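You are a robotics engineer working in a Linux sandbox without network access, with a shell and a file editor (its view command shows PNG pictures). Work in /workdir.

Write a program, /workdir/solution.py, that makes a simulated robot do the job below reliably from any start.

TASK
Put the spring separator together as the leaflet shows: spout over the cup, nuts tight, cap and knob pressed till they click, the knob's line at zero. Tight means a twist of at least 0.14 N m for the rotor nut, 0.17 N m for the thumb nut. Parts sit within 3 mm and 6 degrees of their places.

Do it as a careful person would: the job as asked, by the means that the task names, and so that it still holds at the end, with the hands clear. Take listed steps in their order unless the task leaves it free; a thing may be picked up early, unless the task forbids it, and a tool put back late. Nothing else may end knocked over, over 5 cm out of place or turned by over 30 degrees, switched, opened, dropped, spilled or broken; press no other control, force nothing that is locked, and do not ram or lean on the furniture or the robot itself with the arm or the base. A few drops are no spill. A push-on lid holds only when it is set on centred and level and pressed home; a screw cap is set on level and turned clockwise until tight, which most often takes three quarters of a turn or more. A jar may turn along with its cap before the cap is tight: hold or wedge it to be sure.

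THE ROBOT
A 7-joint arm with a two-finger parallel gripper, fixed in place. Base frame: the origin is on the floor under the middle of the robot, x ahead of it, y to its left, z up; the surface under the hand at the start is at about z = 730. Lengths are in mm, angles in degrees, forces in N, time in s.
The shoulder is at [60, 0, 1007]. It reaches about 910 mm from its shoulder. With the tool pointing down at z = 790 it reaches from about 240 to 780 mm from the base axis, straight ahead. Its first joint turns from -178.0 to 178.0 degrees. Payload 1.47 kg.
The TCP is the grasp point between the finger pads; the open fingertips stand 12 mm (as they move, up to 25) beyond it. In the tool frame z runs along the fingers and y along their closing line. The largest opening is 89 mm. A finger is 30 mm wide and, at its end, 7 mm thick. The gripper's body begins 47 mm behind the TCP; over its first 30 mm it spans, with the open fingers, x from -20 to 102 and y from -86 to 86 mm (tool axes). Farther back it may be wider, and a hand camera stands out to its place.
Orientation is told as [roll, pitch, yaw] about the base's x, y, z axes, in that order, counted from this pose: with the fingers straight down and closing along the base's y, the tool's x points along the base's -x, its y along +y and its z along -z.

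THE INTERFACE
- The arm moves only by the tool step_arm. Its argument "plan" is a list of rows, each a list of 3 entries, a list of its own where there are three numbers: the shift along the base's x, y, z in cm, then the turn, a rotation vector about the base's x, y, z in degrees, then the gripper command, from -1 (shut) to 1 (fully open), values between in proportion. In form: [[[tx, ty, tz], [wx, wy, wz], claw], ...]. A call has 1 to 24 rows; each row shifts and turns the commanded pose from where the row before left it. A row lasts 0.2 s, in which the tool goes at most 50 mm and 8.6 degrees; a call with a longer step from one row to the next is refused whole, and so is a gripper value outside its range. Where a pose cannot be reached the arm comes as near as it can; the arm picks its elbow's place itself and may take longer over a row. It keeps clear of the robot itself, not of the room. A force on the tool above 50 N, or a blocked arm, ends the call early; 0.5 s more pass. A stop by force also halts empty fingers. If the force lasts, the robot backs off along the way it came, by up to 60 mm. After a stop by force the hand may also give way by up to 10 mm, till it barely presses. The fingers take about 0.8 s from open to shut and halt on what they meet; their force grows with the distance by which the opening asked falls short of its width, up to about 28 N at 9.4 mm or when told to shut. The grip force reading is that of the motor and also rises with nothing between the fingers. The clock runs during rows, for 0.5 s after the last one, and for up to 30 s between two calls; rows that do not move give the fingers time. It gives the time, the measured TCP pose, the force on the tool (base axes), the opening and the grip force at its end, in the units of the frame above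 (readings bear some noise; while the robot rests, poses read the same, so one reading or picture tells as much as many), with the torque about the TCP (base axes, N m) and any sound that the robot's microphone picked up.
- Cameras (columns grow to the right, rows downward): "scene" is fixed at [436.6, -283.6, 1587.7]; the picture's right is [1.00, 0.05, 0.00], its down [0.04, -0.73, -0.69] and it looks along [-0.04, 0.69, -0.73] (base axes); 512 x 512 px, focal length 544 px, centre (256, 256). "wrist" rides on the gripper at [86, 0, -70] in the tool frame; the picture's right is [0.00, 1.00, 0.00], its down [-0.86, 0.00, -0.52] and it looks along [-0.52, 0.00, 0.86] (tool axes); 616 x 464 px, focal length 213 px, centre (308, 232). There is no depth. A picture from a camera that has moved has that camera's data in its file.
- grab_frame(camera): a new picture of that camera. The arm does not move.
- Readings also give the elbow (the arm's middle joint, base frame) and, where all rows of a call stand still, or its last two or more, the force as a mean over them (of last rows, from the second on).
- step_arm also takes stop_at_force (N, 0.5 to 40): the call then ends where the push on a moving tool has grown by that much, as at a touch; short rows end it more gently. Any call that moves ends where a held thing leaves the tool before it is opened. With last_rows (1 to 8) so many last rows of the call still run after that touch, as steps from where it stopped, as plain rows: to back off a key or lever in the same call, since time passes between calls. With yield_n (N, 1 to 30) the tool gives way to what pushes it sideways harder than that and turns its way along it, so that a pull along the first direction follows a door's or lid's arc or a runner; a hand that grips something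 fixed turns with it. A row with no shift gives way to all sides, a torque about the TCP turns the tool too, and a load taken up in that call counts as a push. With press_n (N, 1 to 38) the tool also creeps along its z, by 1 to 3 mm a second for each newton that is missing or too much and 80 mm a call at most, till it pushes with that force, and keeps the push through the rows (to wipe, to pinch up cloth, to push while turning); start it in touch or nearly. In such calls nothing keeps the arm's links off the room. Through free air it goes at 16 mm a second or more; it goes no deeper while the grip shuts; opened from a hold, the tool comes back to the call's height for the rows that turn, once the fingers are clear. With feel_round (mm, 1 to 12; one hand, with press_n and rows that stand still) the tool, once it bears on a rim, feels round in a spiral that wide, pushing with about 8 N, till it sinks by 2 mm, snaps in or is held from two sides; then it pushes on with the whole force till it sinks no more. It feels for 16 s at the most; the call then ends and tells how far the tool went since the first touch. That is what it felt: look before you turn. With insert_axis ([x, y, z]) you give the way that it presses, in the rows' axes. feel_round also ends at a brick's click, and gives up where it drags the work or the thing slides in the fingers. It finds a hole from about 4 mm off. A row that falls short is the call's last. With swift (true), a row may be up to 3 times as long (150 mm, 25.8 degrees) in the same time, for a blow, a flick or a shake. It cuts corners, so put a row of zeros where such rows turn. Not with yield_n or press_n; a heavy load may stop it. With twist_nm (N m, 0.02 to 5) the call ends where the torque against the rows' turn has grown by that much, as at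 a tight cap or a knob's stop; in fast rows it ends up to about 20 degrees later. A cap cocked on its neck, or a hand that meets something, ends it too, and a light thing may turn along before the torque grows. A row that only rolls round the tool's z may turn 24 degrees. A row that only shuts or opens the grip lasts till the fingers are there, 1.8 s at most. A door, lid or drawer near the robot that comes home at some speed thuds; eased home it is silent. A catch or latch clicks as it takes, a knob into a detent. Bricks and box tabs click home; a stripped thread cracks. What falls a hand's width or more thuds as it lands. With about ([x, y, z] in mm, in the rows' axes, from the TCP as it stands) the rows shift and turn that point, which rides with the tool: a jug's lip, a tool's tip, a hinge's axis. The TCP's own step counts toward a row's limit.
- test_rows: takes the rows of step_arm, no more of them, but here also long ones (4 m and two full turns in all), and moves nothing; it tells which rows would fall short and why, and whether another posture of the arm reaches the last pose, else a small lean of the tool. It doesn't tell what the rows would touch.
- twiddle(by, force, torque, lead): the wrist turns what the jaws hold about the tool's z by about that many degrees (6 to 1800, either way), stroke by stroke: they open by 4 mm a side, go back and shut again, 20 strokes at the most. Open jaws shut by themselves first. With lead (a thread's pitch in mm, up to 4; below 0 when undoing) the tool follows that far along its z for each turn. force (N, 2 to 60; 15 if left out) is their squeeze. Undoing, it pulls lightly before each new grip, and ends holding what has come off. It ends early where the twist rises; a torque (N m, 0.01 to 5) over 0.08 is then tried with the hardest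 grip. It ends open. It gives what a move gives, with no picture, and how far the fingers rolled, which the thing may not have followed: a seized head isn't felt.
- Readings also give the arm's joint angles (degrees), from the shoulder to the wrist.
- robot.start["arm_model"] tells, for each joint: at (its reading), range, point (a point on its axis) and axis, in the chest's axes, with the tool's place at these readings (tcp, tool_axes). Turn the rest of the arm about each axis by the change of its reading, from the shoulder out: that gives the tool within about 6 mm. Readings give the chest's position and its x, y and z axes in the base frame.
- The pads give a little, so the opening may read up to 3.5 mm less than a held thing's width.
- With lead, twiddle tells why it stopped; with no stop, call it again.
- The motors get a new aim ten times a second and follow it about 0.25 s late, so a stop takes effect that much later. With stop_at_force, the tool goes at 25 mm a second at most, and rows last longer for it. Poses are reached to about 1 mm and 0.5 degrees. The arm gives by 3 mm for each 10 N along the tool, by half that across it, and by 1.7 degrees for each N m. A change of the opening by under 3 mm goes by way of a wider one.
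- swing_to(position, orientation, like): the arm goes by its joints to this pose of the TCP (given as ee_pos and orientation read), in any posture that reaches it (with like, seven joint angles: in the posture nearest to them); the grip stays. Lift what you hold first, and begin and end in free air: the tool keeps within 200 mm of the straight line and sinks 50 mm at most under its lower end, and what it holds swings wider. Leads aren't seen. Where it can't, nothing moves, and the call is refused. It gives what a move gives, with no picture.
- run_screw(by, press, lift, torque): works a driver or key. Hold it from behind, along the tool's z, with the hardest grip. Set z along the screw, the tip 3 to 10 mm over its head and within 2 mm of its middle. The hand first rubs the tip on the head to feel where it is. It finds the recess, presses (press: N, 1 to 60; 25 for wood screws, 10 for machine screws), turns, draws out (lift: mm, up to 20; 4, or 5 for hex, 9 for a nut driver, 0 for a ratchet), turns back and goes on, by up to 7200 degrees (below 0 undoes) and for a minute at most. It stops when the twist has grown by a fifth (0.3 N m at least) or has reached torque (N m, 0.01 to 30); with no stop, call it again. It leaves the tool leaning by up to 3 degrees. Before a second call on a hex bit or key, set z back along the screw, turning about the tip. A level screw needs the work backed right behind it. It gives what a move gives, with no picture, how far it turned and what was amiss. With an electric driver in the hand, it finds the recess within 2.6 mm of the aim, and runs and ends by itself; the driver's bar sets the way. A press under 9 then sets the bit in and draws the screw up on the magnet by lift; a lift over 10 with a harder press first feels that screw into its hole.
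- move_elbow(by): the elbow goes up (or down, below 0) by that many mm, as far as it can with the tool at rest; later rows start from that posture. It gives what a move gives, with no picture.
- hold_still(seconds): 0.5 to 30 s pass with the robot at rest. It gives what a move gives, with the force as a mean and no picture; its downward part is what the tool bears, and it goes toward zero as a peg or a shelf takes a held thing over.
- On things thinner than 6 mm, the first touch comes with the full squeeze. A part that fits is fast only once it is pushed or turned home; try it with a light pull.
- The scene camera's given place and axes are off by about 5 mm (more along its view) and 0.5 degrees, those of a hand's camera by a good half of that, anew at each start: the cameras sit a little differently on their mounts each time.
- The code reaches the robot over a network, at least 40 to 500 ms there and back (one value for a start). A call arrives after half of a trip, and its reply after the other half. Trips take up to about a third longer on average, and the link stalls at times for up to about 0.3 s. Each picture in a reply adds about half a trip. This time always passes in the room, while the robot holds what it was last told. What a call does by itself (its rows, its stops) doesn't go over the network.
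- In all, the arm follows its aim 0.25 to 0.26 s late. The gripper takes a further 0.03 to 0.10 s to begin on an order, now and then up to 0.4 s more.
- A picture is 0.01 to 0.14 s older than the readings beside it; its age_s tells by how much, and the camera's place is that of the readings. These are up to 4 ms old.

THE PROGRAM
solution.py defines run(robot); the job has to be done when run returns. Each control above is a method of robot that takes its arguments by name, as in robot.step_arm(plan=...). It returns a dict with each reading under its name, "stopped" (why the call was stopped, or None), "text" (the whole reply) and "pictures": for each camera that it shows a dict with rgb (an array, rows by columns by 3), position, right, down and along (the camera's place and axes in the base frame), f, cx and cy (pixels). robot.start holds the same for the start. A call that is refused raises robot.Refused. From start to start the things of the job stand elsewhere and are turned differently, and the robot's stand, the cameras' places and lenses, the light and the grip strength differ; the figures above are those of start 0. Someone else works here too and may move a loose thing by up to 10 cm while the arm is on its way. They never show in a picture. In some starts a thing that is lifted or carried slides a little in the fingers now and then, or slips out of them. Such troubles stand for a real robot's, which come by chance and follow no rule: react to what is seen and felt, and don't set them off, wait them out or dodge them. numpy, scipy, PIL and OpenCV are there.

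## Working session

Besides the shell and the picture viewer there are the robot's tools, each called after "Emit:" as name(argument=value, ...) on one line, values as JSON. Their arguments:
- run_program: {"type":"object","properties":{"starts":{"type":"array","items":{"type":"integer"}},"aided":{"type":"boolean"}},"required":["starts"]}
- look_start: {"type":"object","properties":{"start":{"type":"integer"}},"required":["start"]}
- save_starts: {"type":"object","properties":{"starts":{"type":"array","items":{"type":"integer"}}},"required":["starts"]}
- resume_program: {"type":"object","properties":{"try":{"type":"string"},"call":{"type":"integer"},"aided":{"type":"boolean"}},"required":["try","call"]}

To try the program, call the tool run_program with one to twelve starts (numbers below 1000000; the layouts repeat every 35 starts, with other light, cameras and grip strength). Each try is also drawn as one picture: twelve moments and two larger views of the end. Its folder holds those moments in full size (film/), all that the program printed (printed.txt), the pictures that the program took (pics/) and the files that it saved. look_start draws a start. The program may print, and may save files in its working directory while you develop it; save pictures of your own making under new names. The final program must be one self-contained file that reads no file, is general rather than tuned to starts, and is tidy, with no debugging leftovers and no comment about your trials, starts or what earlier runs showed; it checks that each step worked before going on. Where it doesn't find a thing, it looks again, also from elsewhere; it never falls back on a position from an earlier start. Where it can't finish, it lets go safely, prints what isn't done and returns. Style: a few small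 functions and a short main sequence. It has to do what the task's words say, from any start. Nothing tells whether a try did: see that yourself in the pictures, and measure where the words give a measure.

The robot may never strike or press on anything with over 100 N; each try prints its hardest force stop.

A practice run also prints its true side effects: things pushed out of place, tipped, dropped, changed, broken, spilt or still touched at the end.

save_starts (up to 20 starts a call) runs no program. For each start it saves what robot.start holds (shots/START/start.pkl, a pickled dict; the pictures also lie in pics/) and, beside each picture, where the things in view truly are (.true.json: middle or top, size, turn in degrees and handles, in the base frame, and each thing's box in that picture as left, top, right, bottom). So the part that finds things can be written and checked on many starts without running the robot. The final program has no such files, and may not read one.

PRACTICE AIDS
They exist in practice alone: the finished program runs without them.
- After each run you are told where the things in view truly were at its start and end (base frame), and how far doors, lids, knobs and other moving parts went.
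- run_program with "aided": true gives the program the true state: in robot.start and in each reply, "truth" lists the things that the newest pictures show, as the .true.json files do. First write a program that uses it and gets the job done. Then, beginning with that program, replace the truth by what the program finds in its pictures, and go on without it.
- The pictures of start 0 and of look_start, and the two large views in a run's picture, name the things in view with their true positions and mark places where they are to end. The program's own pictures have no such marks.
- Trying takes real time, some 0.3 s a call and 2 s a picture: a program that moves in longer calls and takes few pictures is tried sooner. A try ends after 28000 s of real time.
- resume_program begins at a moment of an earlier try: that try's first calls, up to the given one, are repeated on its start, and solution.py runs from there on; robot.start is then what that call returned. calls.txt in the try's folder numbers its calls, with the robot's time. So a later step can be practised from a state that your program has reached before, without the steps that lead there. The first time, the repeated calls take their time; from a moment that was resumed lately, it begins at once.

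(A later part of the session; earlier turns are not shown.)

```bash
cd /workdir; cat src/c_vision.py src/d_finding.py
```

```text
# ---------------------------------------------------------------- seeing

CAMERA_IN_TOOL = pose((86.37, 0, -69.93), np.array([[0, 1, 0], [-0.85584, 0, -0.51724], [-0.51724, 0, 0.85584]]).T)
ON_TABLE = (6, 6, 0, 0, 0, 8)


class View:
    """A picture with its camera's pose; mount corrects the pose that is given with it."""

    def __init__(self, picture, mount=np.eye(4), gap=None):
        axes = Rotation.from_matrix(np.c_[picture["right"], picture["down"], picture["along"]]).as_matrix()
        self.given = pose(picture["position"], axes)
        self.camera, self.tool = self.given @ mount, self.given @ inv(CAMERA_IN_TOOL)
        self.focal, self.centre = picture["f"], np.array([picture["cx"], picture["cy"]]) - 0.5
        self.image = picture["rgb"].astype(np.float32)
        self.free = np.zeros(self.image.shape[:2], np.uint8)
        self.free[3:-3, 3:-3] = 1
        if gap is not None:
            self.blank_hand(gap / 2, mount)

    def blank_hand(self, half, mount):
        tip = fingertip(2 * half)
        self.free[388:] = 0
        for side in (-1, 1):
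            for x, y, z in ((15.7, (half - 0.7, half + 8.5), (tip - 38, tip)), (17, (half, half + 17), (-30, tip - 19)),
                            (15, (half + 8, half + 30), (-50, tip - 42))):
                corners = [(a, side * b, c) for a in (-x, x) for b in y for c in z]
                outline = self.pixels(corners, CAMERA_IN_TOOL @ mount)
                cv2.fillConvexPoly(self.free, cv2.convexHull(outline.round().astype(np.int32)), 0)

    def pixels(self, points, camera=None):
        Q = carry_points(inv(self.camera if camera is None else camera), points)
        return self.centre + self.focal * Q[..., :2] / np.maximum(Q[..., 2:], 1)

    def on_level(self, uv, z):
        ray = self.camera[:3, :3] @ np.r_[(uv - self.centre) / self.focal, 1]
        return self.camera[:3, 3] + ray * (z - self.camera[2, 3]) / ray[2]

    def sees(self, uv):
        return self.sample(uv, self.free, cv2.INTER_NEAREST) > 0

    def sample(self, uv, image=None, how=cv2.INTER_CUBIC):
        image = self.image if image is None else image
        grid = uv.astype(np.float32).reshape(-1, uv.shape[-2], 2)
        values = cv2.remap(image, grid, None, how, borderMode=cv2.BORDER_REPLICATE)
        return values.reshape(uv.shape[:-1] + image.shape[2:])

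    def steps_across(self, uv, normals, width):
        """Along each normal: where the colour changes fastest, and how strongly (0 to 1)."""
        offsets = np.arange(-width - 1, width + 1.01, 0.5)
        tangents = normals[:, ::-1] * [1, -1]
        profile = sum(self.sample((uv + k * tangents)[:, None] + offsets[:, None] * normals[:, None])
                      for k in (-1, 0, 1)) / 3
        slope = norm(profile[:, 2:] - profile[:, :-2], axis=2) / (profile[:, 1:-1].mean(2) + 40)
        a, b, c = slope[:, :-2], slope[:, 1:-1], slope[:, 2:]
        peak = (b > a) & (b >= c)
        places = offsets[2:-2] + peak * 0.25 * (a - c) / np.minimum(a - 2 * b + c, -1e-9)
        return places, peak * b ** 2 / (b ** 2 + 0.01) * (0.5 + 0.5 * b / (b + 0.3))


def visible_edges(shape, T, view, camera, screens=()):
    """The model's edge points that this view shows, with their normals in the picture."""
    eye = (inv(T) @ camera)[:3, 3]
    edges = edges_of(shape, eye)
    edges = edges[view.sees(view.pixels(carry_points(T, edges[:, :3]), camera))]
    for other, U in [(shape, T), *screens]:
        edges = edges[~hidden_by(other, carry_points(inv(U) @ T, edges[:, :3]), (inv(U) @ camera)[:3, 3])]
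    uv, ahead = (view.pixels(carry_points(T, edges[:, :3] + k * edges[:, 3:]), camera) for k in (0, 0.1))
    return edges[:, :3], (ahead - uv)[:, ::-1] * [1, -1] / (norm(ahead - uv, axis=1)[:, None] + 1e-9)


@dataclass
class Fit:
    pose: np.ndarray
    score: float = 0.0
    points: int = 0
    mount: np.ndarray = None


def fit(shape, start, views, spread=ON_TABLE, blurs=(3, 1.5, 0.7), screens=(), frame=None, mount_spread=(0,) * 6):
    """Moves a model from start till its edges lie on the pictures' edges.

    spread is how far it may be off along and about the axes of frame (its own, if none is given),
    mount_spread the same for the camera on its mount; blurs are the match widths in pixels.
    """
    frame = start if frame is None else frame
    spread = np.r_[spread, mount_spread].astype(float)
    free, state = np.flatnonzero(spread), np.zeros(12)

    def poses(s):
        return frame @ nudge(s[:6]) @ inv(frame) @ start, nudge(s[6:])

    def project(s):
        T, mount = poses(s)
        return [view.pixels(carry_points(T, P), view.camera @ mount) for view, P, _ in seen]

    for blur in blurs:
        T, mount = poses(state)
        seen = [(view, *visible_edges(shape, T, view, view.camera @ mount, screens)) for view in views]
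        seen = [entry for entry in seen if len(entry[1])]
        if not seen:
            return Fit(T, 0.0, 0, mount)
        uv, normals = project(state), np.vstack([entry[2] for entry in seen])
        places, strength = map(np.vstack, zip(*(view.steps_across(at, n, np.ceil(2 + 2 * blur))
                                                for (view, _, n), at in zip(seen, uv))))
        slopes = np.stack([((np.vstack(project(state + 0.02 * e)) - np.vstack(uv)) * normals).sum(1) / 0.02
                           for e in np.eye(12)[free]], 1)
        step = np.zeros(len(free))
        for _ in range(12):
            match = strength * np.exp(-0.5 * ((places - (slopes @ step)[:, None]) / blur) ** 2)
            total = match.sum(1)
            weight, target = total / (total + 0.25) / blur ** 2, (match * places).sum(1) / (total + 1e-9)
            step = np.linalg.solve(slopes.T @ (slopes * weight[:, None]) + np.diag(spread[free] ** -2),
                                   slopes.T @ (weight * target) - state[free] / spread[free] ** 2)
        state[free] += step
    T, mount = poses(state)
    return Fit(T, match.max(1).mean(), len(match), mount)


def guess_base(view):
    """The base's rough pose from its green top faces, or None."""
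    logs = np.log(cv2.GaussianBlur(view.image, (0, 0), 0.8) + 8)
    red, green, blue = (logs - np.median(logs[view.free > 0], axis=0)).transpose(2, 0, 1)
    teal = ((green - red > 0.13) & (blue - green < 0.75 * (green - red)) & (blue > red)).astype(np.uint8) & view.free
    count, _, stats, centres = cv2.connectedComponentsWithStats(cv2.dilate(teal, np.ones((3, 3))))
    x, y = np.mgrid[-80:81:16, -130:61:14].reshape(2, -1)
    faces = np.c_[x, y, np.where(y > -65, 48, 14)]
    green_at = faces[(np.hypot(x, y) > 52) & (np.hypot(x, y + 104) > 34)]
    outside = np.vstack(Block((-96, 96), (-146, 74), (0, 20), rims="t").lines)[:, :3]
    other_at = np.vstack([faces[np.hypot(x, y) < 42], outside])
    shifts = np.mgrid[-60:61:5, -60:61:5, 0:1].reshape(3, -1).T
    best = (0.45, None)
    for blob in 1 + np.argsort(-stats[1:, cv2.CC_STAT_AREA])[:2]:
        middle = view.on_level(centres[blob], TABLE_Z + 30)
        for yaw in range(0, 360, 5):
            T = upright(*(middle + 36 * unit(yaw + 90))[:2], TABLE_Z, yaw)
            on, off = (view.sample(view.pixels(shifts[:, None] + carry_points(T, P)), teal, cv2.INTER_NEAREST).mean(1)
                       for P in (green_at, other_at))
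            k = (on - off).argmax()
            best = max(best, (on[k] - off[k], pose(shifts[k]) @ T), key=lambda entry: entry[0])
    return best[1]


def fingertip(gap):
    """How far the fingertips stand beyond the TCP at this opening."""
    return np.interp(gap, (0, 20, 36, 53, 71, 89), (24.5, 24.7, 24, 22, 18.2, 12))


# ---------------------------------------------------------------- finding things on the table

CELL = 1.5


class Chart:
    """Views laid onto level planes round the base; an edge that truly lies at a level shows sharply there."""

    def __init__(self, views, base):
        self.views, self.base, self.levels, self.tints = views, base, {}, []
        self.spots = carry_points(base, np.dstack(np.meshgrid(np.arange(-480, 430, CELL), np.arange(-340, 280, CELL), 0)))
        for view in views:
            logs = np.log(view.image + 8)
            uv = view.pixels(self.spots[30:-70:8, 70:-60:8].reshape(-1, 3))
            logs -= np.median(view.sample(uv[view.sees(uv)], logs), 0)
            self.tints.append(np.dstack([logs[..., 0] - logs[..., 1], logs[..., 2] - logs[..., 1], logs[..., 1]]))

    def samples(self, points):
        """Each view's tints at the points, and their weights: the steeper the look, the greater."""
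        for view, tints in zip(self.views, self.tints):
            uv, rays = view.pixels(points), view.camera[:3, 3] - points
            weight = view.sees(uv) * np.maximum(rays[..., 2] / norm(rays, axis=-1), 0) ** 3
            yield view.sample(uv, tints, cv2.INTER_LINEAR), weight[..., None].astype(np.float32)

    def tints_at(self, points):
        samples = list(self.samples(points))
        return sum(tints * weight for tints, weight in samples) / (sum(weight for _, weight in samples) + 1e-6)

    def edges_at(self, z):
        """The edges at this height, as vectors at twice the angle of their normals."""
        if z not in self.levels:
            edges, total = 0, 0.15
            for tints, weight in self.samples(self.spots + UP * z):
                x, y = cv2.Sobel(tints, -1, 1, 0), cv2.Sobel(tints, -1, 0, 1)
                doubled = np.dstack([(x * x - y * y).sum(2), 2 * (x * y).sum(2)])
                edges += weight * doubled / ((x * x + y * y).sum(2, keepdims=True) + 0.3)
                total += weight
            self.levels[z] = edges / total
        return self.levels[z]

    def votes(self, edges):
        """How well these level edges match with their origin at each spot."""
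        votes = 0
        for z in np.unique(edges[:, 2]):
            x, y, _, along_x, along_y, _ = edges[edges[:, 2] == z].T
            half = int(max(abs(x).max(), abs(y).max()) / CELL) + 1
            kernel = np.zeros((2, 2 * half + 1, 2 * half + 1))
            rows, columns = np.round(np.array([y, x]) / CELL).astype(int) + half
            kernel[:, rows, columns] = along_y ** 2 - along_x ** 2, -2 * along_x * along_y
            votes += sum(cv2.filter2D(self.edges_at(z)[..., k], -1, kernel[k], borderType=cv2.BORDER_CONSTANT)
                         for k in (0, 1))
        return votes / len(edges)

    def likely_spots(self, kind):
        """Where a part of this kind may stand, by its tint and its circles; the likeliest first."""
        looks, eye = kind.looks, np.array([0, 0.01, 3000])
        disc = cv2.getStructuringElement(cv2.MORPH_ELLIPSE, (2 * int(looks.radius / CELL) + 1,) * 2)
        tints = cv2.filter2D(self.tints_at(self.spots + UP * (kind.stand + looks.height)), -1, disc / disc.sum())
        value = np.exp(-0.5 * (((tints - looks.tint) / (0.25, 0.25, 0.5)) ** 2).sum(2))
        rounds = [solid for solid in kind.shape if isinstance(solid, Round) and not solid.at.any()]
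        if rounds:
            rims = edges_of(rounds, eye)
            value *= self.votes(rims[(abs(rims[:, 5]) < 0.01) & (rims[:, 2] > 1) & ~hidden_by(rounds, rims[:, :3], eye)])
        peaks = (value == cv2.dilate(value, np.ones((15, 15)))) & (value > max(0.1, 0.3 * value.max()))
        return self.spots[peaks][np.argsort(-value[peaks])][:8]

    def turned_to_mark(self, kind, T):
        """The pose turned to where the part's mark shows best, and how clearly it shows there."""
        points = np.array([carry_points(T @ upright(0, 0, 0, angle), kind.looks.mark) for angle in range(360)])
        value = self.tints_at(points).mean(1) @ kind.looks.mark_tint
        value -= (np.roll(value, 35) + np.roll(value, -35)) / 2
        return T @ upright(0, 0, 0, value.argmax()), value.max()

    def leaflet(self):
        """Points on the leaflet that leans behind the base, found by its straight foot; none if it isn't near."""
        best = (0.4, np.zeros((0, 3)))
        behind = carry_points(inv(self.base), self.spots)[..., 1] > 85
        for yaw in np.arange(-20, 20.1, 1):
            votes = self.votes(line(-215 * unit(yaw) + UP * 5, 215 * unit(yaw) + UP * 5)) * behind
            if votes.max() > best[0]:
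                foot = self.spots[np.unravel_index(votes.argmax(), votes.shape)]
                best = votes.max(), carry_points(upright(*foot, yaw_of(self.base) + yaw), LEAFLET - 8 * Y)
        return best[1]


@dataclass(eq=False)
class Part:
    kind: Kind
    pose: np.ndarray
    score: float


def loose_spread(kind, reach):
    return reach, reach, 0, 0, 0, 8 * (kind.ways < 24)


def identify(chart, kind, spot, screens):
    """How well a part of this kind fits what stands at the spot."""
    views = sorted(chart.views, key=lambda view: (not view.sees(view.pixels([spot]))[0], norm(view.camera[:3, 3] - spot)))[:4]
    T = upright(*spot[:2], TABLE_Z + kind.stand)
    if kind.looks.mark:
        T = fit(kind.shape[:1], T, views, (3, 3, 0, 0, 0, 0), screens=screens).pose
        T, clearness = chart.turned_to_mark(kind, T)
        if clearness < 0.33:
            return Fit(T)
    elif kind.ways < 24:
        T = max((fit(kind.shape, T @ upright(0, 0, 0, yaw), views[:2], loose_spread(kind, 3), (2, 1))
                 for yaw in range(0, 360 // kind.ways, 12)), key=lambda found: found.score).pose
    found = fit(kind.shape, T, views, loose_spread(kind, 3), (2, 1, 0.7), screens)
    dbg('identify', kind.name, carry_points(inv(chart.base), found.pose[:3, 3]), found.score)
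    return found


def find_parts(chart, wanted):
    """The loose parts that the chart shows, of each kind as many as are wanted at most."""
    def vacant(spot):
        x, y, _ = carry_points(inv(chart.base), spot)
        return (abs(x) > 90 or not -140 < y < 68) and all(
            apart(part.pose, pose(spot)) > part.kind.looks.radius + 10 for part in parts)

    parts = []
    for kind in filter(wanted.count, PLAINEST_FIRST):
        screens = [(BASE, chart.base)] + [(part.kind.shape, part.pose) for part in parts]
        fits = [identify(chart, kind, spot, screens) for spot in filter(vacant, chart.likely_spots(kind))]
        for found in sorted(fits, key=lambda found: -found.score):
            if found.score > 0.15 and vacant(found.pose[:3, 3]) and sum(part.kind is kind for part in parts) < wanted.count(kind):
                parts.append(Part(kind, found.pose, found.score))
    return parts
```

```bash
cd /workdir; cat src/e_arm.py src/f_plan.py src/g_bench.py
```

```text
# ---------------------------------------------------------------- the arm

FULL_GAP = 89.2
MAX_TWIST = 150
STILL = (np.zeros(3), np.zeros(3))


class Arm:
    def __init__(self, robot):
        self.robot, self.claw, self.mount, self.held = robot, 1.0, np.eye(4), None
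        self.sounds = []
        self.take(robot.start)
        self.aim = self.tool
        model = robot.start["arm_model"]
        joints = np.array(model["point"])
        self.shoulder = np.array(robot.start["chest position"]) + joints[1]
        self.span = norm(joints[3] - joints[1]) + norm(joints[5] - joints[3])
        hand, along = np.array(model["tcp"]) - joints[5], np.array(model["axis"][6])
        self.hand_length, self.wrist_offset = abs(hand @ along), norm(np.cross(hand, along))

    def take(self, reading):
        self.reading, self.gap = reading, reading["finger_gap"]
        self.sounds += re.findall("heard: (.*)", reading.get("text", ""))
        axes = Rotation.from_euler("xyz", reading["orientation"], degrees=True).as_matrix()
        self.tool = pose(reading["ee_pos"], axes @ TOOL_DOWN)
        return reading

    def look(self):
        view = View(self.robot.grab_frame(camera="wrist")["pictures"]["wrist"], self.mount, self.gap)
        self.tool = view.tool
        return view

    def bearing(self, place):
        return np.degrees(np.arctan2(*(place - self.shoulder)[1::-1]))

    def twist(self, T):
        return wrap(yaw_of(T) - self.bearing(T[:3, 3]))

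    def slack(self, T):
        """How much farther the arm could stretch at this pose."""
        flange = T[:3, 3] - self.hand_length * T[:3, 2] - self.shoulder
        return self.span - np.hypot(flange @ T[:3, 2], norm(np.cross(flange, T[:3, 2])) - self.wrist_offset)

    def reaches(self, T, margin=8):
        return margin < self.slack(T) < 440 and abs(self.twist(T)) < MAX_TWIST

    def within_reach(self, T):
        """The pose itself, or the same place with the tool leaning outward as far as it must."""
        outward = unit(self.bearing(T[:3, 3]))
        while self.slack(T) < 4:
            if T[:3, 2] @ outward < 0.8:
                T = pose(T[:3, 3], turn(np.cross(outward, UP), 0.5) @ T[:3, :3])
            else:
                T = pose(-3 * outward) @ T
        return T

    def pointing_at(self, point, distance, twist=0, lean=0):
        """A pose from which the tool points at a spot, leaning outward as far as the reach needs."""
        bearing = self.bearing(point)
        for lean in range(lean, 61, 4):
            axes = turn(unit(bearing - 90), lean) @ tool_pose(point, bearing + twist)[:3, :3]
            T = pose(point - distance * axes[:, 2], axes)
            if self.slack(T) > 15:
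                break
        return self.within_reach(T)

    def arc(self, A, B):
        """Poses from A to B that swing round the shoulder and never wind the wrist past its stop."""
        def polar(T):
            yaw = yaw_of(T)
            lean = Rotation.from_matrix(turn(UP, -yaw - 180) @ T[:3, :3] @ TOOL_DOWN).as_rotvec(degrees=True)
            return np.r_[self.bearing(T[:3, 3]), norm((T[:3, 3] - self.shoulder)[:2]), T[2, 3], self.twist(T), lean]

        a, b = polar(A), polar(B)
        path = []
        for bearing, radius, z, twist, *lean in np.linspace(a, b, 13):
            place = np.r_[(self.shoulder + radius * unit(bearing))[:2], z]
            path.append(self.within_reach(pose(place, turn(UP, bearing + twist + 180) @ turn(lean, 1) @ TOOL_DOWN)))
        return path

    def step(self, rows, **options):
        """Runs rows of (shift in mm, rotation vector), in as many calls as it takes."""
        plan = [[[float(v) / 10 for v in shift], [float(v) for v in spin], self.claw] for shift, spin in rows]
        for first in range(0, len(plan), 24):
            if self.take(self.robot.step_arm(plan=plan[first:first + 24], **options))["stopped"]:
                break
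        return self.reading

    def follow(self, path, speed=150, settle=2, **options):
        """Goes through the poses at up to speed (mm/s) and tells whether it got to the last.

        The hand comes to rest at random round the commanded pose, so the aim only leans toward each reading.
        """
        rows, last = [], self.aim
        for T in path:
            shift, spin = T[:3, 3] - last[:3, 3], rotation_between(last, T)
            count = max(1, int(np.ceil(max(norm(shift) / (0.2 * speed), norm(spin) / 8.3))))
            rows += [(shift / count, spin / count)] * count
            last = T
        stopped = self.step(rows + [STILL] * settle, **options)["stopped"]
        miss, spin = self.tool[:3, 3] - last[:3, 3], rotation_between(last, self.tool)
        if stopped and norm(shift) > 1:
            last = pose(shift * (miss @ shift) / (shift @ shift)) @ last
            miss = self.tool[:3, 3] - last[:3, 3]
        trust = 1 if norm(miss) > 2.5 or norm(spin) > 1.5 else 0.35
        self.aim = pose(last[:3, 3] + trust * miss, turn(spin, trust) @ last[:3, :3])
        return not stopped

    def approach(self, T, speed=25, force=5):
        """Goes straight to the pose and tells whether it got there without a touch."""
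        return self.follow([self.within_reach(T)], speed, stop_at_force=force)

    def open_to(self, gap):
        self.claw = float(np.clip(2 * gap / FULL_GAP - 1, -1, 1))
        self.step([STILL])

    def raise_elbow(self):
        """Brings the elbow back over the line from shoulder to hand, if it has wandered to the side."""
        wrist = self.tool[:3, 3] - self.hand_length * self.tool[:3, 2]
        if abs((self.reading["elbow"] - self.shoulder) @ unit(self.bearing(wrist) + 90)) > 25:
            self.take(self.robot.move_elbow(by=100))


# ---------------------------------------------------------------- choosing a hold

LEANS = (0, 4, 8, 12, 16, 20, 26, 32, 38, 44, 50)


def hand_boxes(gap):
    """The hand as boxes in the tool frame: body, wrist, stalk, camera and the fingers' sections."""
    half, tip = gap / 2, fingertip(gap)
    boxes = [((-21, 24), (-57, 57), (-130, -47)), ((-57, 45), (-45, 45), (-330, -88)),
             ((24, 70), (-8, 8), (-110, -76)), ((66, 104), (-17, 17), (-110, -52))]
    for thick, start, end in ((7, 0, 21), (13, 21, 43), (18, 43, 55), (30, 55, 66), (46, 66, 100)):
        boxes += [((-15, 15), y, (tip - end, tip - start)) for y in ((half, half + thick), (-half - thick, -half))]
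    return np.array(boxes).transpose(2, 0, 1)[:, :, None]


def clearance(tool, gap, points):
    P = carry_points(inv(tool), points)
    P = P[(abs(P[:, 0] - 23) < 95) & (abs(P[:, 1]) < 105) & (P[:, 2] < 40)]
    low, high = hand_boxes(gap)
    beyond = np.maximum(low - P, P - high)
    return (norm(np.maximum(beyond, 0), axis=2) + np.minimum(beyond.max(2), 0)).min(initial=99)


def hold_of(kind, grip, heading, lean):
    """The tool's pose in the part's frame.

    A leaning finger holds near its lower corner; on a wall, the middle of its covered face lies on the wall's tangent.
    """
    axes = tool_pose((0, 0, 0), heading, lean)[:3, :3]
    sin, cos = np.sin(np.radians(lean)), np.cos(np.radians(lean))
    ahead = min(10, lean / 2) * cos
    if grip.side:
        depth = kind.looks.height - grip.low
        ahead = depth * sin / cos / 2 + max(0, 15 * cos - depth * cos / (2 * sin + 1e-6))
    tip = grip.side * axes[:, 1] + ahead * unit(heading) + UP * (grip.low + 15 * sin)
    return pose(tip - fingertip(grip.width) * axes[:, 2], axes)


def ease(arm, tool, rise, grip, obstacles):
    """How comfortably the hand stands at this pose and above it; minus infinity where it cannot."""
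    if not (arm.reaches(tool) and arm.reaches(raised(tool, rise))):
        return -np.inf
    room = clearance(tool, grip.width + grip.spare, obstacles)
    return 5 * np.log(min(room, 12)) - abs(arm.twist(tool)) / 40 if room > 0.5 else -np.inf


@dataclass
class Move:
    grip: Grip
    hold: np.ndarray
    goal: np.ndarray


def plan_move(arm, part, goals, obstacles, ways, leans=LEANS, turns=(0,)):
    """The best hold with which the part can be taken and set at one of the goals, or None."""
    kind, best = part.kind, (-np.inf, None)
    for lean, grip in product(leans, kind.grips):
        if best[0] > 25 - 0.6 * lean:
            break
        holds = {heading: hold_of(kind, grip, heading, lean) for heading in grip.headings}
        take = {heading: ease(arm, part.pose @ hold, 15, grip, obstacles) for heading, hold in holds.items()}
        if max(take.values()) == -np.inf:
            continue
        for goal in goals:
            put = {heading: min(ease(arm, goal @ upright(0, 0, 0, spin) @ hold, kind.sink, grip, obstacles)
                                for spin in turns) for heading, hold in holds.items()}
            for first, last in product(holds, holds):
                value = take[first] + put[last] - 0.6 * lean
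                if (last - first) % (360 // ways) == 0 and value > best[0]:
                    best = value, Move(grip, holds[first], goal @ upright(0, 0, 0, last - first))
    return best[1]


# ---------------------------------------------------------------- keeping track of the bench

LOOKOUTS = ((0, -220), (-280, -200), (-280, 20), (260, 40), (260, -190))


class Bench:
    """Where the base and the parts are believed to be, and which seats are still empty."""

    def __init__(self, base):
        self.base, self.loose, self.built, self.fixtures = base, [], [], []
        self.todo = [(kind, seat) for kind in LEAFLET_ORDER for seat in kind.seats]
        self.leaflet, self.stands = np.zeros((0, 3)), []

    def shapes(self, but=None):
        return ([(BASE, self.base), *self.fixtures] + [(kind.shape, self.base @ seat) for kind, seat in self.built]
                + [(part.kind.shape, part.pose) for part in self.loose if part is not but])

    def skins(self, but=None):
        return np.vstack([carry_points(T, skin_of(shape)) for shape, T in self.shapes(but)])

    def obstacles(self, but=None):
        return np.vstack([self.skins(but), self.leaflet])

    def free_spots(self, part):
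        """Places where other parts once stood, or between them, with room enough for this one."""
        room = norm(skin_of(part.kind.shape)[:, :2], axis=1).max() + 15
        obstacles = self.obstacles(part)[:, :2]
        spots = {tuple(((a + b) / 50).round() * 25) for a, b in product(self.stands, self.stands)}
        return [spot for spot in spots if norm(obstacles - spot, axis=1).min() > room
                and not BASE[0].inside(carry_points(inv(self.base), (*spot, TABLE_Z + 5)))]


def travel(arm, bench, target, held=None):
    """Goes over everything to above the target."""
    low = [(x, 0, 25) for x in (-15, 15)]
    if held:
        low = np.vstack([low, carry_points(inv(held.hold), skin_of(held.part.kind.shape))])
    ceiling = bench.skins(held and held.part)[:, 2].max() + 18
    start, end = (raised(T, max(0, ceiling - carry_points(T, low)[:, 2].min())) for T in (arm.aim, target))
    arm.raise_elbow()
    if not arm.follow(arm.arc(start, end), speed=200):
        raise Trouble(f"the arm was stopped on its way ({arm.reading['stopped']})")


def look_at(arm, bench, point, distance=215, twist=0, lean=16):
    """A view of a point that is given in the base's frame."""
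    T = arm.pointing_at(carry_points(bench.base, point), distance, twist, lean)
    travel(arm, bench, T)
    return arm.look()


def track_base(bench, view, screens=()):
    """Follows the base if the view shows that it has shifted; tells whether it is in sight at all."""
    found = fit(BASE, bench.base, [view], (3, 3, 0, 0, 0, 2), (3, 1.5, 0.7), [*bench.shapes()[1:], *screens])
    dbg('base', (inv(bench.base) @ found.pose)[:2, 3], yaw_of(inv(bench.base) @ found.pose), found.score, found.points)
    if found.score > 0.22 and found.points > 60 and (
            apart(found.pose, bench.base) > 0.8 or abs(yaw_of(inv(bench.base) @ found.pose)) > 0.6):
        bench.base = found.pose
    return found.score > 0.18 or found.points < 60


def find_base(arm, bench):
    for twist in (0, 70, -70):
        view = look_at(arm, bench, (0, 0, 30), 230, twist)
        if not track_base(bench, view):
            guess = guess_base(view)
            if guess is None:
                continue
            bench.base = fit(BASE, guess, [view], blurs=(6, 3, 1.5, 0.7)).pose
        if track_base(bench, view):
            return view
    raise Trouble("the base is not to be seen")


def look_round(arm, bench, twist=0):
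    return [look_at(arm, bench, (x, y, 0), twist=twist) for x, y in LOOKOUTS]


def take_stock(arm, bench, views):
    """Finds the parts that are still loose; while some are missing, looks again from elsewhere."""
    wanted = [kind for kind, _ in bench.todo]
    for twist in (70, -70, None):
        chart = Chart(views, bench.base)
        bench.loose = find_parts(chart, wanted)
        if len(bench.loose) == len(wanted) or twist is None:
            break
        views = views + look_round(arm, bench, twist)
    paddles = [part.pose for part in bench.loose if part.kind is PADDLE]
    if len(paddles) == len(PADDLE.seats):
        bench.fixtures = [(PADDLE_REST, upright(*np.mean(paddles, 0)[:2, 3], TABLE_Z, yaw_of(paddles[0])))]
    bench.leaflet = chart.leaflet()
    bench.stands += [part.pose[:2, 3] for part in bench.loose]


def survey(arm):
    """Finds the base and the parts, and on the base learns how the hand's camera sits on its mount."""
    base = guess_base(View(arm.robot.start["pictures"]["scene"]))
    bench = Bench(upright(*arm.tool[:2, 3], TABLE_Z) if base is None else base)
    view = look_at(arm, bench, (0, 0, 30), 230)
    base = guess_base(view)
    if base is not None:
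        bench.base = fit(BASE, base, [view], blurs=(6, 3, 1.5, 0.7)).pose
    views = [view if track_base(bench, view) else find_base(arm, bench)]
    views += [look_at(arm, bench, (0, -30, 40), 165, twist, lean=0) for twist in (135, 45, -45, -135)]
    views += look_round(arm, bench)
    found = fit(BASE, bench.base, views, (8, 8, 0, 0, 0, 3), (5, 3, 1.5, 0.7, 0.7), mount_spread=(2.5,) * 3 + (0.4,) * 3)
    dbg('calib', found.pose[:3, 3], yaw_of(found.pose), found.score, found.mount[:3, 3], rotation_between(np.eye(4), found.mount))
    bench.base, arm.mount = found.pose, found.mount
    for view in views:
        view.camera = view.camera @ found.mount
    take_stock(arm, bench, views)
    return bench
```

```bash
cd /workdir; cat src/h_handling.py src/i_job.py
```

```text
# ---------------------------------------------------------------- handling one part

HOPS = [(1.2 * x, y, 0) for x, y in sorted(
    ((0.9 * (i + j % 2 / 2), 0.8 * j) for i in range(-4, 5) for j in range(-2, 3)), key=lambda p: np.hypot(p[0], 1.4 * p[1]))][:27]


@dataclass
class Held:
    """A part between the fingers; hold is the tool's pose in the part's frame."""
    part: Part
    grip: Grip
    hold: np.ndarray


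def sight_part(bench, part, view):
    found = fit(part.kind.shape, part.pose, [view], loose_spread(part.kind, 3), screens=bench.shapes(part))
    dbg('see', part.kind.name, (inv(part.pose) @ found.pose)[:2, 3], yaw_of(inv(part.pose) @ found.pose), found.score, part.score, found.points)
    if found.score < 0.4 * part.score:
        raise Trouble(f"the {part.kind.name} is not where it was")
    part.pose = found.pose


def grasp(arm, bench, part, move):
    """Comes down on the part, looking twice on the way, and shuts the fingers on it."""
    kind, grip = part.kind, move.grip
    arm.open_to(grip.width + grip.spare)
    travel(arm, bench, part.pose @ move.hold)
    for height in (skin_of(kind.shape)[:, 2].max() - grip.low + 10, 0):
        sight_part(bench, part, arm.look())
        if not arm.approach(raised(part.pose @ move.hold, height)):
            raise Trouble(f"the hand touched something on its way to the {kind.name}")
    arm.open_to(0)
    dbg('gap', arm.gap, grip.width)
    if not -2.5 < arm.gap - grip.width < 3:
        raise Trouble(f"the fingers missed the {kind.name}")
    view = arm.look()
    hold = inv(part.pose) @ view.tool
    held = Held(part, grip, hold @ pose(Y * (inv(hold) @ move.hold)[1, 3]))
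    if grip.side:
        refit_hold(held, view, (0.5, 0.5, 0.5, 1.5, 1.5, 5))
    elif kind.ways < 24 and kind is not PADDLE:
        held.hold = inv(fit(kind.shape, view.tool @ inv(held.hold), [view], (0.5, 0.5, 0, 0, 0, 3)).pose) @ view.tool
    return held


def refit_hold(held, view, spread):
    """Fits the held part's pose; spread is given at the pads, along and about the tool's axes."""
    found = fit(held.part.kind.shape, view.tool @ inv(held.hold), [view], spread, (3, 2, 1, 0.7),
                frame=view.tool @ pose(UP * (fingertip(held.grip.width) - 5)))
    dbg('refit', (inv(view.tool) @ found.pose)[:3, 3] - inv(held.hold)[:3, 3], rotation_between(inv(held.hold), inv(view.tool) @ found.pose), found.score, found.points)
    held.hold = inv(found.pose) @ view.tool


def watch_hold(arm, held, view):
    """Checks that the part is still held and follows it if it has slid.

    One picture tells little along the line of sight, so that is left alone unless a slide shows across it.
    """
    kind = held.part.kind
    if arm.gap < held.grip.width - 2.7:
        raise Trouble(f"the {kind.name} has slipped out")
    believed = view.tool @ inv(held.hold)
    sight = carry_points(believed, UP * kind.looks.height) - view.camera[:3, 3]
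    sight, closing = sight / norm(sight), view.tool[:3, 1]
    across = np.cross(closing, sight) / norm(np.cross(closing, sight))
    frame = pose(carry_points(view.tool, UP * (fingertip(held.grip.width) - 5)), np.c_[across, np.cross(sight, across), sight])
    found = fit(kind.shape, believed, [view], (4, 0.5, 0, 0, 0, 0), (3, 2, 1, 0.7), frame=frame)
    slide = norm(found.pose[:3, 3] - believed[:3, 3])
    dbg('slide', (inv(frame) @ found.pose @ inv(believed) @ frame)[:2, 3], found.score, found.points)
    if kind is not PADDLE and slide < 1:
        held.hold = inv(found.pose) @ view.tool
    if slide > 1 or held.grip.side:
        refit_hold(held, view, (3, 0.5, 3, 0.5 + bool(held.grip.side), 3, 2 * (kind.ways < 24)))


def bring_over(arm, bench, held, goal, height):
    """Carries the part to that height above the goal, which is given in the base's frame."""
    if not arm.approach(raised(arm.aim, 12), force=10):
        raise Trouble(f"the {held.part.kind.name} does not come up")
    travel(arm, bench, bench.base @ goal @ held.hold, held)
    for above in (8, 2):
        view = arm.look()
        watch_hold(arm, held, view)
        dbg_truth(arm, bench, held)
        if not track_base(bench, view, [(held.part.kind.shape, view.tool @ inv(held.hold))]):
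            raise Trouble("the base is not where it was")
        if not arm.approach(raised(bench.base @ goal @ held.hold, height + above)):
            raise Trouble(f"the {held.part.kind.name} touched something on its way down")


def lower(arm, target):
    """Goes gently down to a little below the target and tells how far above it the hand came to rest."""
    while arm.aim[2, 3] > target[2, 3] - 3:
        if not arm.approach(raised(target, max(arm.aim[2, 3] - target[2, 3] - 24, -5)), speed=6, force=3.5):
            break
    return arm.tool[2, 3] - target[2, 3]


def insert(arm, target, play):
    """Lowers the held part till the tool is at the target, or till the part is held from several sides.

    Where the part bears on a rim, it hops round till it goes in.
    """
    aim, rim, knocks = target, np.inf, 0
    while knocks < 3:
        height = lower(arm, aim)
        dbg('lowered', height, (inv(target) @ arm.tool)[:2, 3])
        if height < play:
            return
        if height < rim - 1.5:
            rim, middle, hops, knocks = height, aim, iter(HOPS), 0
        hop = next(hops, None)
        if hop is None:
            raise Trouble("it does not go in")
        aim = pose(turn(UP, yaw_of(target)) @ hop) @ middle
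        arm.follow([raised(arm.aim, 1.5), raised(aim, height + 1.5)], speed=10)
        knocks += norm(arm.reading["contact_force"][:2]) > 3.5


def press_home(arm, grip, target):
    """Presses the part down till it snaps; before each harder try the fingers take a fresh hold at the target."""
    for force in (14, 22, 30):
        if "snap" not in " ".join(arm.sounds):
            arm.approach(raised(arm.aim, -3 - 0.3 * force), speed=4, force=force)
        if "snap" in " ".join(arm.sounds):
            return
        arm.open_to(grip.width + grip.spare)
        arm.follow([target], speed=20)
        arm.open_to(0)
    raise Trouble("it does not snap home")


def let_go(arm, grip):
    arm.open_to(grip.width + grip.spare)
    arm.approach(raised(arm.aim, 35))


# ---------------------------------------------------------------- nuts

SNUG, TIGHT, LEAST_TIGHT = 0.1, 0.25, 0.19


class Nut:
    """A held nut that stands on its thread; the hand swings round it, clockwise as the angle falls."""

    def __init__(self, arm, held, axis, obstacles):
        self.arm, self.grip, self.axis, self.start = arm, held.grip, axis, arm.aim
        self.angle = self.turned = 0.0
        self.first, self.last = (self.limit(way, held.part.kind.thread, obstacles) for way in (1, -1))
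        self.first = min(self.first, self.last + 200)
        dbg('range', self.first, self.last)

    def tool_at(self, angle, sunk):
        return pose(self.axis - UP * sunk) @ upright(0, 0, 0, angle) @ pose(-self.axis) @ self.start

    def limit(self, way, thread, obstacles):
        for angle in way * np.arange(0, 200, 5.0):
            T = self.tool_at(angle + 5 * way, thread)
            if not self.arm.reaches(raised(T, thread), 4) or clearance(T, self.grip.width + 7, obstacles) < 0.5:
                break
        return angle

    def swing(self, angle, screwing, **options):
        """Swings the hand to the angle; while screwing, it sinks with the thread."""
        turns = np.linspace(0, self.angle - angle, 2 + int(abs(self.angle - angle) / 8.2))[1:]
        before = self.angle
        free = self.arm.follow([self.tool_at(before - t, PITCH * (self.turned + screwing * t) / 360) for t in turns],
                               settle=0, **options)
        self.angle = angle + wrap(yaw_of(self.arm.tool) - yaw_of(self.start) - angle)
        self.turned += screwing * (before - self.angle)
        return free

    def regrip(self):
        self.arm.open_to(self.grip.width + 7)
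        self.swing(self.first, False)
        self.arm.open_to(0)

    def twist(self):
        """The twist that the nut bears, in N m, as a mean of some readings."""
        lever = (self.arm.tool[:3, 3] - self.axis) / 1000
        readings = [self.arm.reading] + [self.arm.step([STILL]) for _ in range(2)]
        return np.mean([r["wrist_torque"][2] + np.cross(lever, r["contact_force"])[2] for r in readings])

    def tighten(self):
        """Turns on by small steps and tells whether the nut is tight, or so tight that the fingers slip."""
        twists = [0.0]
        while self.angle - 6 > self.last and len(twists) < 12:
            self.swing(self.angle - 6, True)
            twists.append(self.twist())
            dbg('twist', twists[-1], self.turned)
            if twists[-1] > TIGHT or (len(twists) > 4 and twists[-1] < 0.06):
                break
        return twists[-1] > TIGHT or min(twists[-3:]) > LEAST_TIGHT


def screw_tight(nut, thread):
    while nut.turned < 360 * (thread / PITCH + 4):
        snug = not nut.swing(nut.last, True, twist_nm=SNUG)
        nut.regrip()
        if snug and nut.tighten():
            return
    raise Trouble("it does not get tight")


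# ---------------------------------------------------------------- the job

TRIES = 3


def set_down(arm, bench, held, spot):
    """Stands the held part at a pose on the table."""
    goal = inv(bench.base) @ spot
    bring_over(arm, bench, held, goal, held.part.kind.stand + 4)
    insert(arm, spot @ held.hold, play=3)
    let_go(arm, held.grip)
    held.part.pose, arm.held = spot, None


def bring_nearer(arm, bench, part):
    """Moves a part that no one hold can take to its seat to where the hand has more choice."""
    spots = sorted(bench.free_spots(part), key=lambda spot: abs(norm(spot - arm.shoulder[:2]) - 520) + 0.2 * apart(upright(*spot, 0), part.pose))
    move = plan_move(arm, part, [upright(*spot, TABLE_Z) for spot in spots[:3]], bench.obstacles(part), ways=24)
    if move is None:
        raise Trouble(f"the {part.kind.name} is out of the hand's reach")
    arm.held = grasp(arm, bench, part, move)
    set_down(arm, bench, arm.held, move.goal)


def choose_move(arm, bench, kind, seat):
    """A loose part of this kind and the move that takes it to the seat."""
    parts = [part for part in bench.loose if part.kind is kind]
    if not parts:
        raise Trouble(f"no {kind.name} is to be seen")
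    for moved in (False, True):
        for part in parts:
            move = plan_move(arm, part, [bench.base @ seat], bench.obstacles(part), kind.ways,
                             turns=(0, -30, -60) if kind.thread else (0,))
            if move:
                dbg('PLAN', kind.name, tilt_of(move.hold), move.grip.side, move.grip.width, yaw_of(move.hold), arm.twist(part.pose @ move.hold), arm.twist(move.goal @ move.hold))
                return part, move
        if not moved:
            bring_nearer(arm, bench, parts[0])
    raise Trouble(f"no hold takes the {kind.name} to its seat")


def check_seated(arm, bench, part):
    kind, view = part.kind, arm.look()
    found = fit(kind.shape, part.pose, [view], (0.5, 0.5, 5, 0, 0, 8 * (kind.ways < 24)), screens=bench.shapes(part))
    off = inv(part.pose) @ found.pose
    dbg('SEATED', kind.name, off[:3, 3], yaw_of(off), found.score, part.score, found.points)
    dbg_truth(arm, bench, part)


def install(arm, bench, kind, seat):
    """Takes a part of this kind to the seat and fastens it there."""
    part, move = choose_move(arm, bench, kind, seat)
    goal = inv(bench.base) @ move.goal
    held = arm.held = grasp(arm, bench, part, move)
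    bring_over(arm, bench, held, goal, kind.sink)
    arm.sounds.clear()
    insert(arm, raised(bench.base @ goal @ held.hold, kind.thread + kind.snap), kind.play)
    part.pose, arm.held = bench.base @ goal, None
    if kind.snap:
        press_home(arm, held.grip, raised(part.pose @ move.hold, kind.snap))
    if kind.thread:
        screw_tight(Nut(arm, held, part.pose[:3, 3], bench.obstacles(part)), kind.thread)
    let_go(arm, held.grip)
    check_seated(arm, bench, part)
    bench.loose.remove(part)


def clear_hand(arm, bench):
    """Puts back what the hand still holds and lifts it clear."""
    held, arm.held = arm.held, None
    if held and arm.gap > held.grip.width - 2.7:
        set_down(arm, bench, held, held.part.pose)
    else:
        arm.open_to(arm.gap + 8)
        arm.approach(raised(arm.aim, 35))


def assemble(arm, bench):
    failures = 0
    while bench.todo:
        try:
            if failures:
                clear_hand(arm, bench)
                take_stock(arm, bench, [find_base(arm, bench)] + look_round(arm, bench))
            install(arm, bench, *bench.todo[0])
            bench.built.append(bench.todo.pop(0))
            failures = 0
            dbg_checkpoint(arm, bench)
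        except Trouble as trouble:
            failures += 1
            print(f"{bench.todo[0][0].name}: {trouble}")
            dbg('TROUBLE', trouble)
            if failures == TRIES:
                return


def run(robot):
    arm = Arm(robot)
    bench = survey(arm)
    dbg_checkpoint(arm, bench)
    assemble(arm, bench)
    clear_hand(arm, bench)
    look_at(arm, bench, (0, -60, 120))
    print("not done: " + ", ".join(kind.name for kind, _ in bench.todo) if bench.todo else "the separator is together")
```

```bash
cd /workdir; cat dev/build.sh dev/s.sh dev/common.py dev/rec.py dev/full.py dev/ed.py dev/lib.py
```

```text
#!/bin/bash
cd /workdir
if [ -z "$1" ]; then cat src/*.py > solution.py; else cat src/*.py dev/rec.py dev/common.py dev/$1.py > solution.py; fi
python3 -c "import ast;ast.parse(open('/workdir/solution.py').read())"; date
#!/bin/bash
# summary of a run: s.sh 012_start0 [from-regex] [to-regex]
grep -v "^   #\|^identify\|^base\|^gap\|^calib" /workdir/runs/$1/dbg.txt | awk -v a="${2:-.}" -v b="${3:-NEVER}" '$0~a{p=1} p&&$0~b{print;exit} p' | sed 's/, /,/g; s/   truth-belief/TB/; s/lowered/L/; s/CHECKPOINT/CP/' | awk '{ if ($1=="PLAN"||$1=="TROUBLE"||$1=="SEATED") printf "\n"; printf "%s | ", $0 } END {print ""}'
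NAMES={'speed knob':KNOB,'catch cup':CUP,'spacer ring':SPACER,'rotor':ROTOR,'rotor nut':ROTOR_NUT,'rotor paddle':PADDLE,'liner ring':LINER,'separator drum':DRUM,'drum lid':LID,'thumb nut':THUMB_NUT,'hopper':HOPPER,'hopper cap':CAP}
def true_pose(t):
    T=upright(*t['centre'][:2],t['foot_top_z'][0],t['yaw'])
    if t['name']=='separator drum': T=T@pose((0,21.5,0))
    return T
def dbg_truth(arm,bench,x):
    held=isinstance(x,Held); part=x.part if held else x
    P=arm.tool@inv(x.hold) if held else part.pose
    c=[t for t in (arm.robot.truth or []) if NAMES.get(t['name']) is part.kind]
    if c:
        t=min(c,key=lambda t:norm(true_pose(t)[:3,3]-P[:3,3])); T=true_pose(t)
        F=turn(UP,-yaw_of(arm.tool)) if held else inv(bench.base)[:3,:3]
        dbg('   truth-belief' if held else '   TRUTH-seat',F@(T[:3,3]-P[:3,3]),'yaw',round(wrap(t['yaw']-yaw_of(P),360/part.kind.ways),1) if part.kind.ways<24 else '','tilt',t['tilt'],round(tilt_of(P),1))
def dbg_checkpoint(arm,bench):
    ix=lambda k:LEAFLET_ORDER.index(k)
    dbg('CHECKPOINT',len(bench.built),'call',arm.robot.n+arm.robot.offset)
    _pickle.dump(dict(n=arm.robot.n+arm.robot.offset,base=bench.base,mount=arm.mount,claw=arm.claw,done=len(bench.built),loose=[(ix(p.kind),p.pose,p.score) for p in bench.loose],leaflet=bench.leaflet,stands=bench.stands,fix=[T for _,T in bench.fixtures],model=arm.robot.start['arm_model']),open(f'state_{len(bench.built)}.pkl','wb'))
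def restore(robot,path):
    s=_pickle.load(open(path,'rb')); robot.start.setdefault('arm_model',s['model']); robot.offset=s['n']
    arm=Arm(robot); arm.mount,arm.claw=s['mount'],s['claw']; bench=Bench(s['base'])
    bench.loose=[Part(LEAFLET_ORDER[k],T,d) for k,T,d in s['loose']]; bench.leaflet,bench.stands=s['leaflet'],s['stands']
    bench.fixtures=[(PADDLE_REST,T) for T in s['fix']]; bench.built,bench.todo=bench.todo[:s['done']],bench.todo[s['done']:]
    return arm,bench


# ---- development recorder
import pickle as _pickle, time as _time, traceback as _tb, builtins as _bi
_LOG = []
_CUT = "; the commanded pose now lies on the row's line, as far along as the tool got"
_OUT = open('dbg.txt', 'w')
def dbg(*a):
    _OUT.write(' '.join(str(np.round(x, 2).tolist()) if isinstance(x, (np.ndarray, float)) else str(x) for x in a) + '\n'); _OUT.flush()
class Rec:
    def __init__(s, robot):
        s.robot, s.start, s.Refused, s.n, s.pics = robot, robot.start, robot.Refused, 0, 0
        s.truth, s.offset = robot.start.get('truth'), 0
    def __getattr__(s, name):
        def call(**kw):
            r = getattr(s.robot, name)(**kw); s.n += 1
            e = {k: v for k, v in r.items() if k != 'pictures'}
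            e.update(call=name, n=s.n, args=kw)
            if r.get('pictures'):
                s.pics += 1; p = list(r['pictures'].values())[0]
                e['pic'] = {**p, 'rgb': cv2.imencode('.jpg', p['rgb'], [cv2.IMWRITE_JPEG_QUALITY, 97, cv2.IMWRITE_JPEG_SAMPLING_FACTOR, cv2.IMWRITE_JPEG_SAMPLING_FACTOR_444])[1]}
                s.truth = r.get('truth')
                dbg(f'   #{s.n} picture')
            elif name != 'test_rows':
                known = ('time_s','ee_pos','orientation','contact_force','mean force','wrist_torque','finger_gap','grasp_force','joint angles','elbow','joints allow','chest')
                extra = ' | '.join(l for l in r['text'].split('\n') if not l.startswith(known))
                o = {k: (v if not isinstance(v, float) else round(v, 2)) for k, v in kw.items() if k not in ('plan', 'position', 'orientation', 'like')}
                dbg(f"   #{s.n} {name if name != 'step_arm' else len(kw['plan'])} {o or ''} t{r['time_s']} p{r['ee_pos']} y{r['orientation'][2]:.0f} F{r.get('mean force', r['contact_force'])} M{r['wrist_torque']} g{r['finger_gap']}/{r['grasp_force']} j3={r['joint angles'][2]:.0f} {extra.replace('the force on the tool changed by as much as was asked','FORCE').replace(_CUT,'')}")
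            _LOG.append(e)
            return r
        return call
def recorded(main):
    def run(robot):
        t = _time.time()
        try:
            main(Rec(robot))
        except Exception:
            print(_tb.format_exc()[-900:]); dbg(_tb.format_exc())
        _pickle.dump(_LOG, open('rec.pkl', 'wb'))
        dbg('real', _time.time() - t, 'cpu', _time.process_time())
    return run
run=recorded(run)

def sub(path,*pairs):
    p='/workdir/src/'+path; s=open(p).read()
    for a,b in zip(pairs[::2],pairs[1::2]):
        assert a in s,(path,a); s=s.replace(a,b)
    open(p,'w').write(s)
def cut(path,a,b,new):
    p='/workdir/src/'+path; s=open(p).read(); i=s.index(a); j=s.index(b,i) if b else len(s)
    open(p,'w').write(s[:i]+new+s[j:])
import glob,pickle,json,sys
def dbg(*a): pass
dbg_truth=dbg_checkpoint=dbg
exec(''.join(open(f).read() for f in sorted(glob.glob('/workdir/src/*.py'))))
from vw import sheet,crop,load,pic
def truth(i):
    t={}
    for c in ['scene','wrist']:
        for x in json.load(open(f'/workdir/shots/{i%35}/pics/000_{c}.true.json'))['things']: t[(x['name'],tuple(x['centre']))]=x
    return list(t.values())
def overlay(view,items,s=1,screens=()):
    im=cv2.resize(view.image.astype(np.uint8),None,fx=s,fy=s,interpolation=cv2.INTER_CUBIC)
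    for sh,T in items:
        P,n=visible_edges(sh,T,view,view.camera,screens)
        for p in view.pixels(carry_points(T,P)): cv2.circle(im,tuple(((p+.5)*s*16-8).astype(int)),int(8*max(1,s*.5)),(0,255,0),-1,cv2.LINE_AA,4)
    return im
def rec(run):
    L=pickle.load(open(glob.glob(f'/workdir/runs/{run}*/rec.pkl')[0],'rb'))
    for e in L:
        if 'pic' in e: e['pic']['rgb']=cv2.imdecode(e['pic']['rgb'],1)
    return L
def views_of(L,mount=np.eye(4)):
    V=[];gap=89.
    for e in L:
        gap=e.get('finger_gap',gap)
        if 'pic' in e:
            v=View(e['pic'],mount,gap if e['args']['camera']=='wrist' else None); v.n=e['n']; v.truth=e.get('truth'); V.append(v)
    return V
def state(run,k): return pickle.load(open(glob.glob(f'/workdir/runs/{run}*/state_{k}.pkl')[0],'rb'))
```

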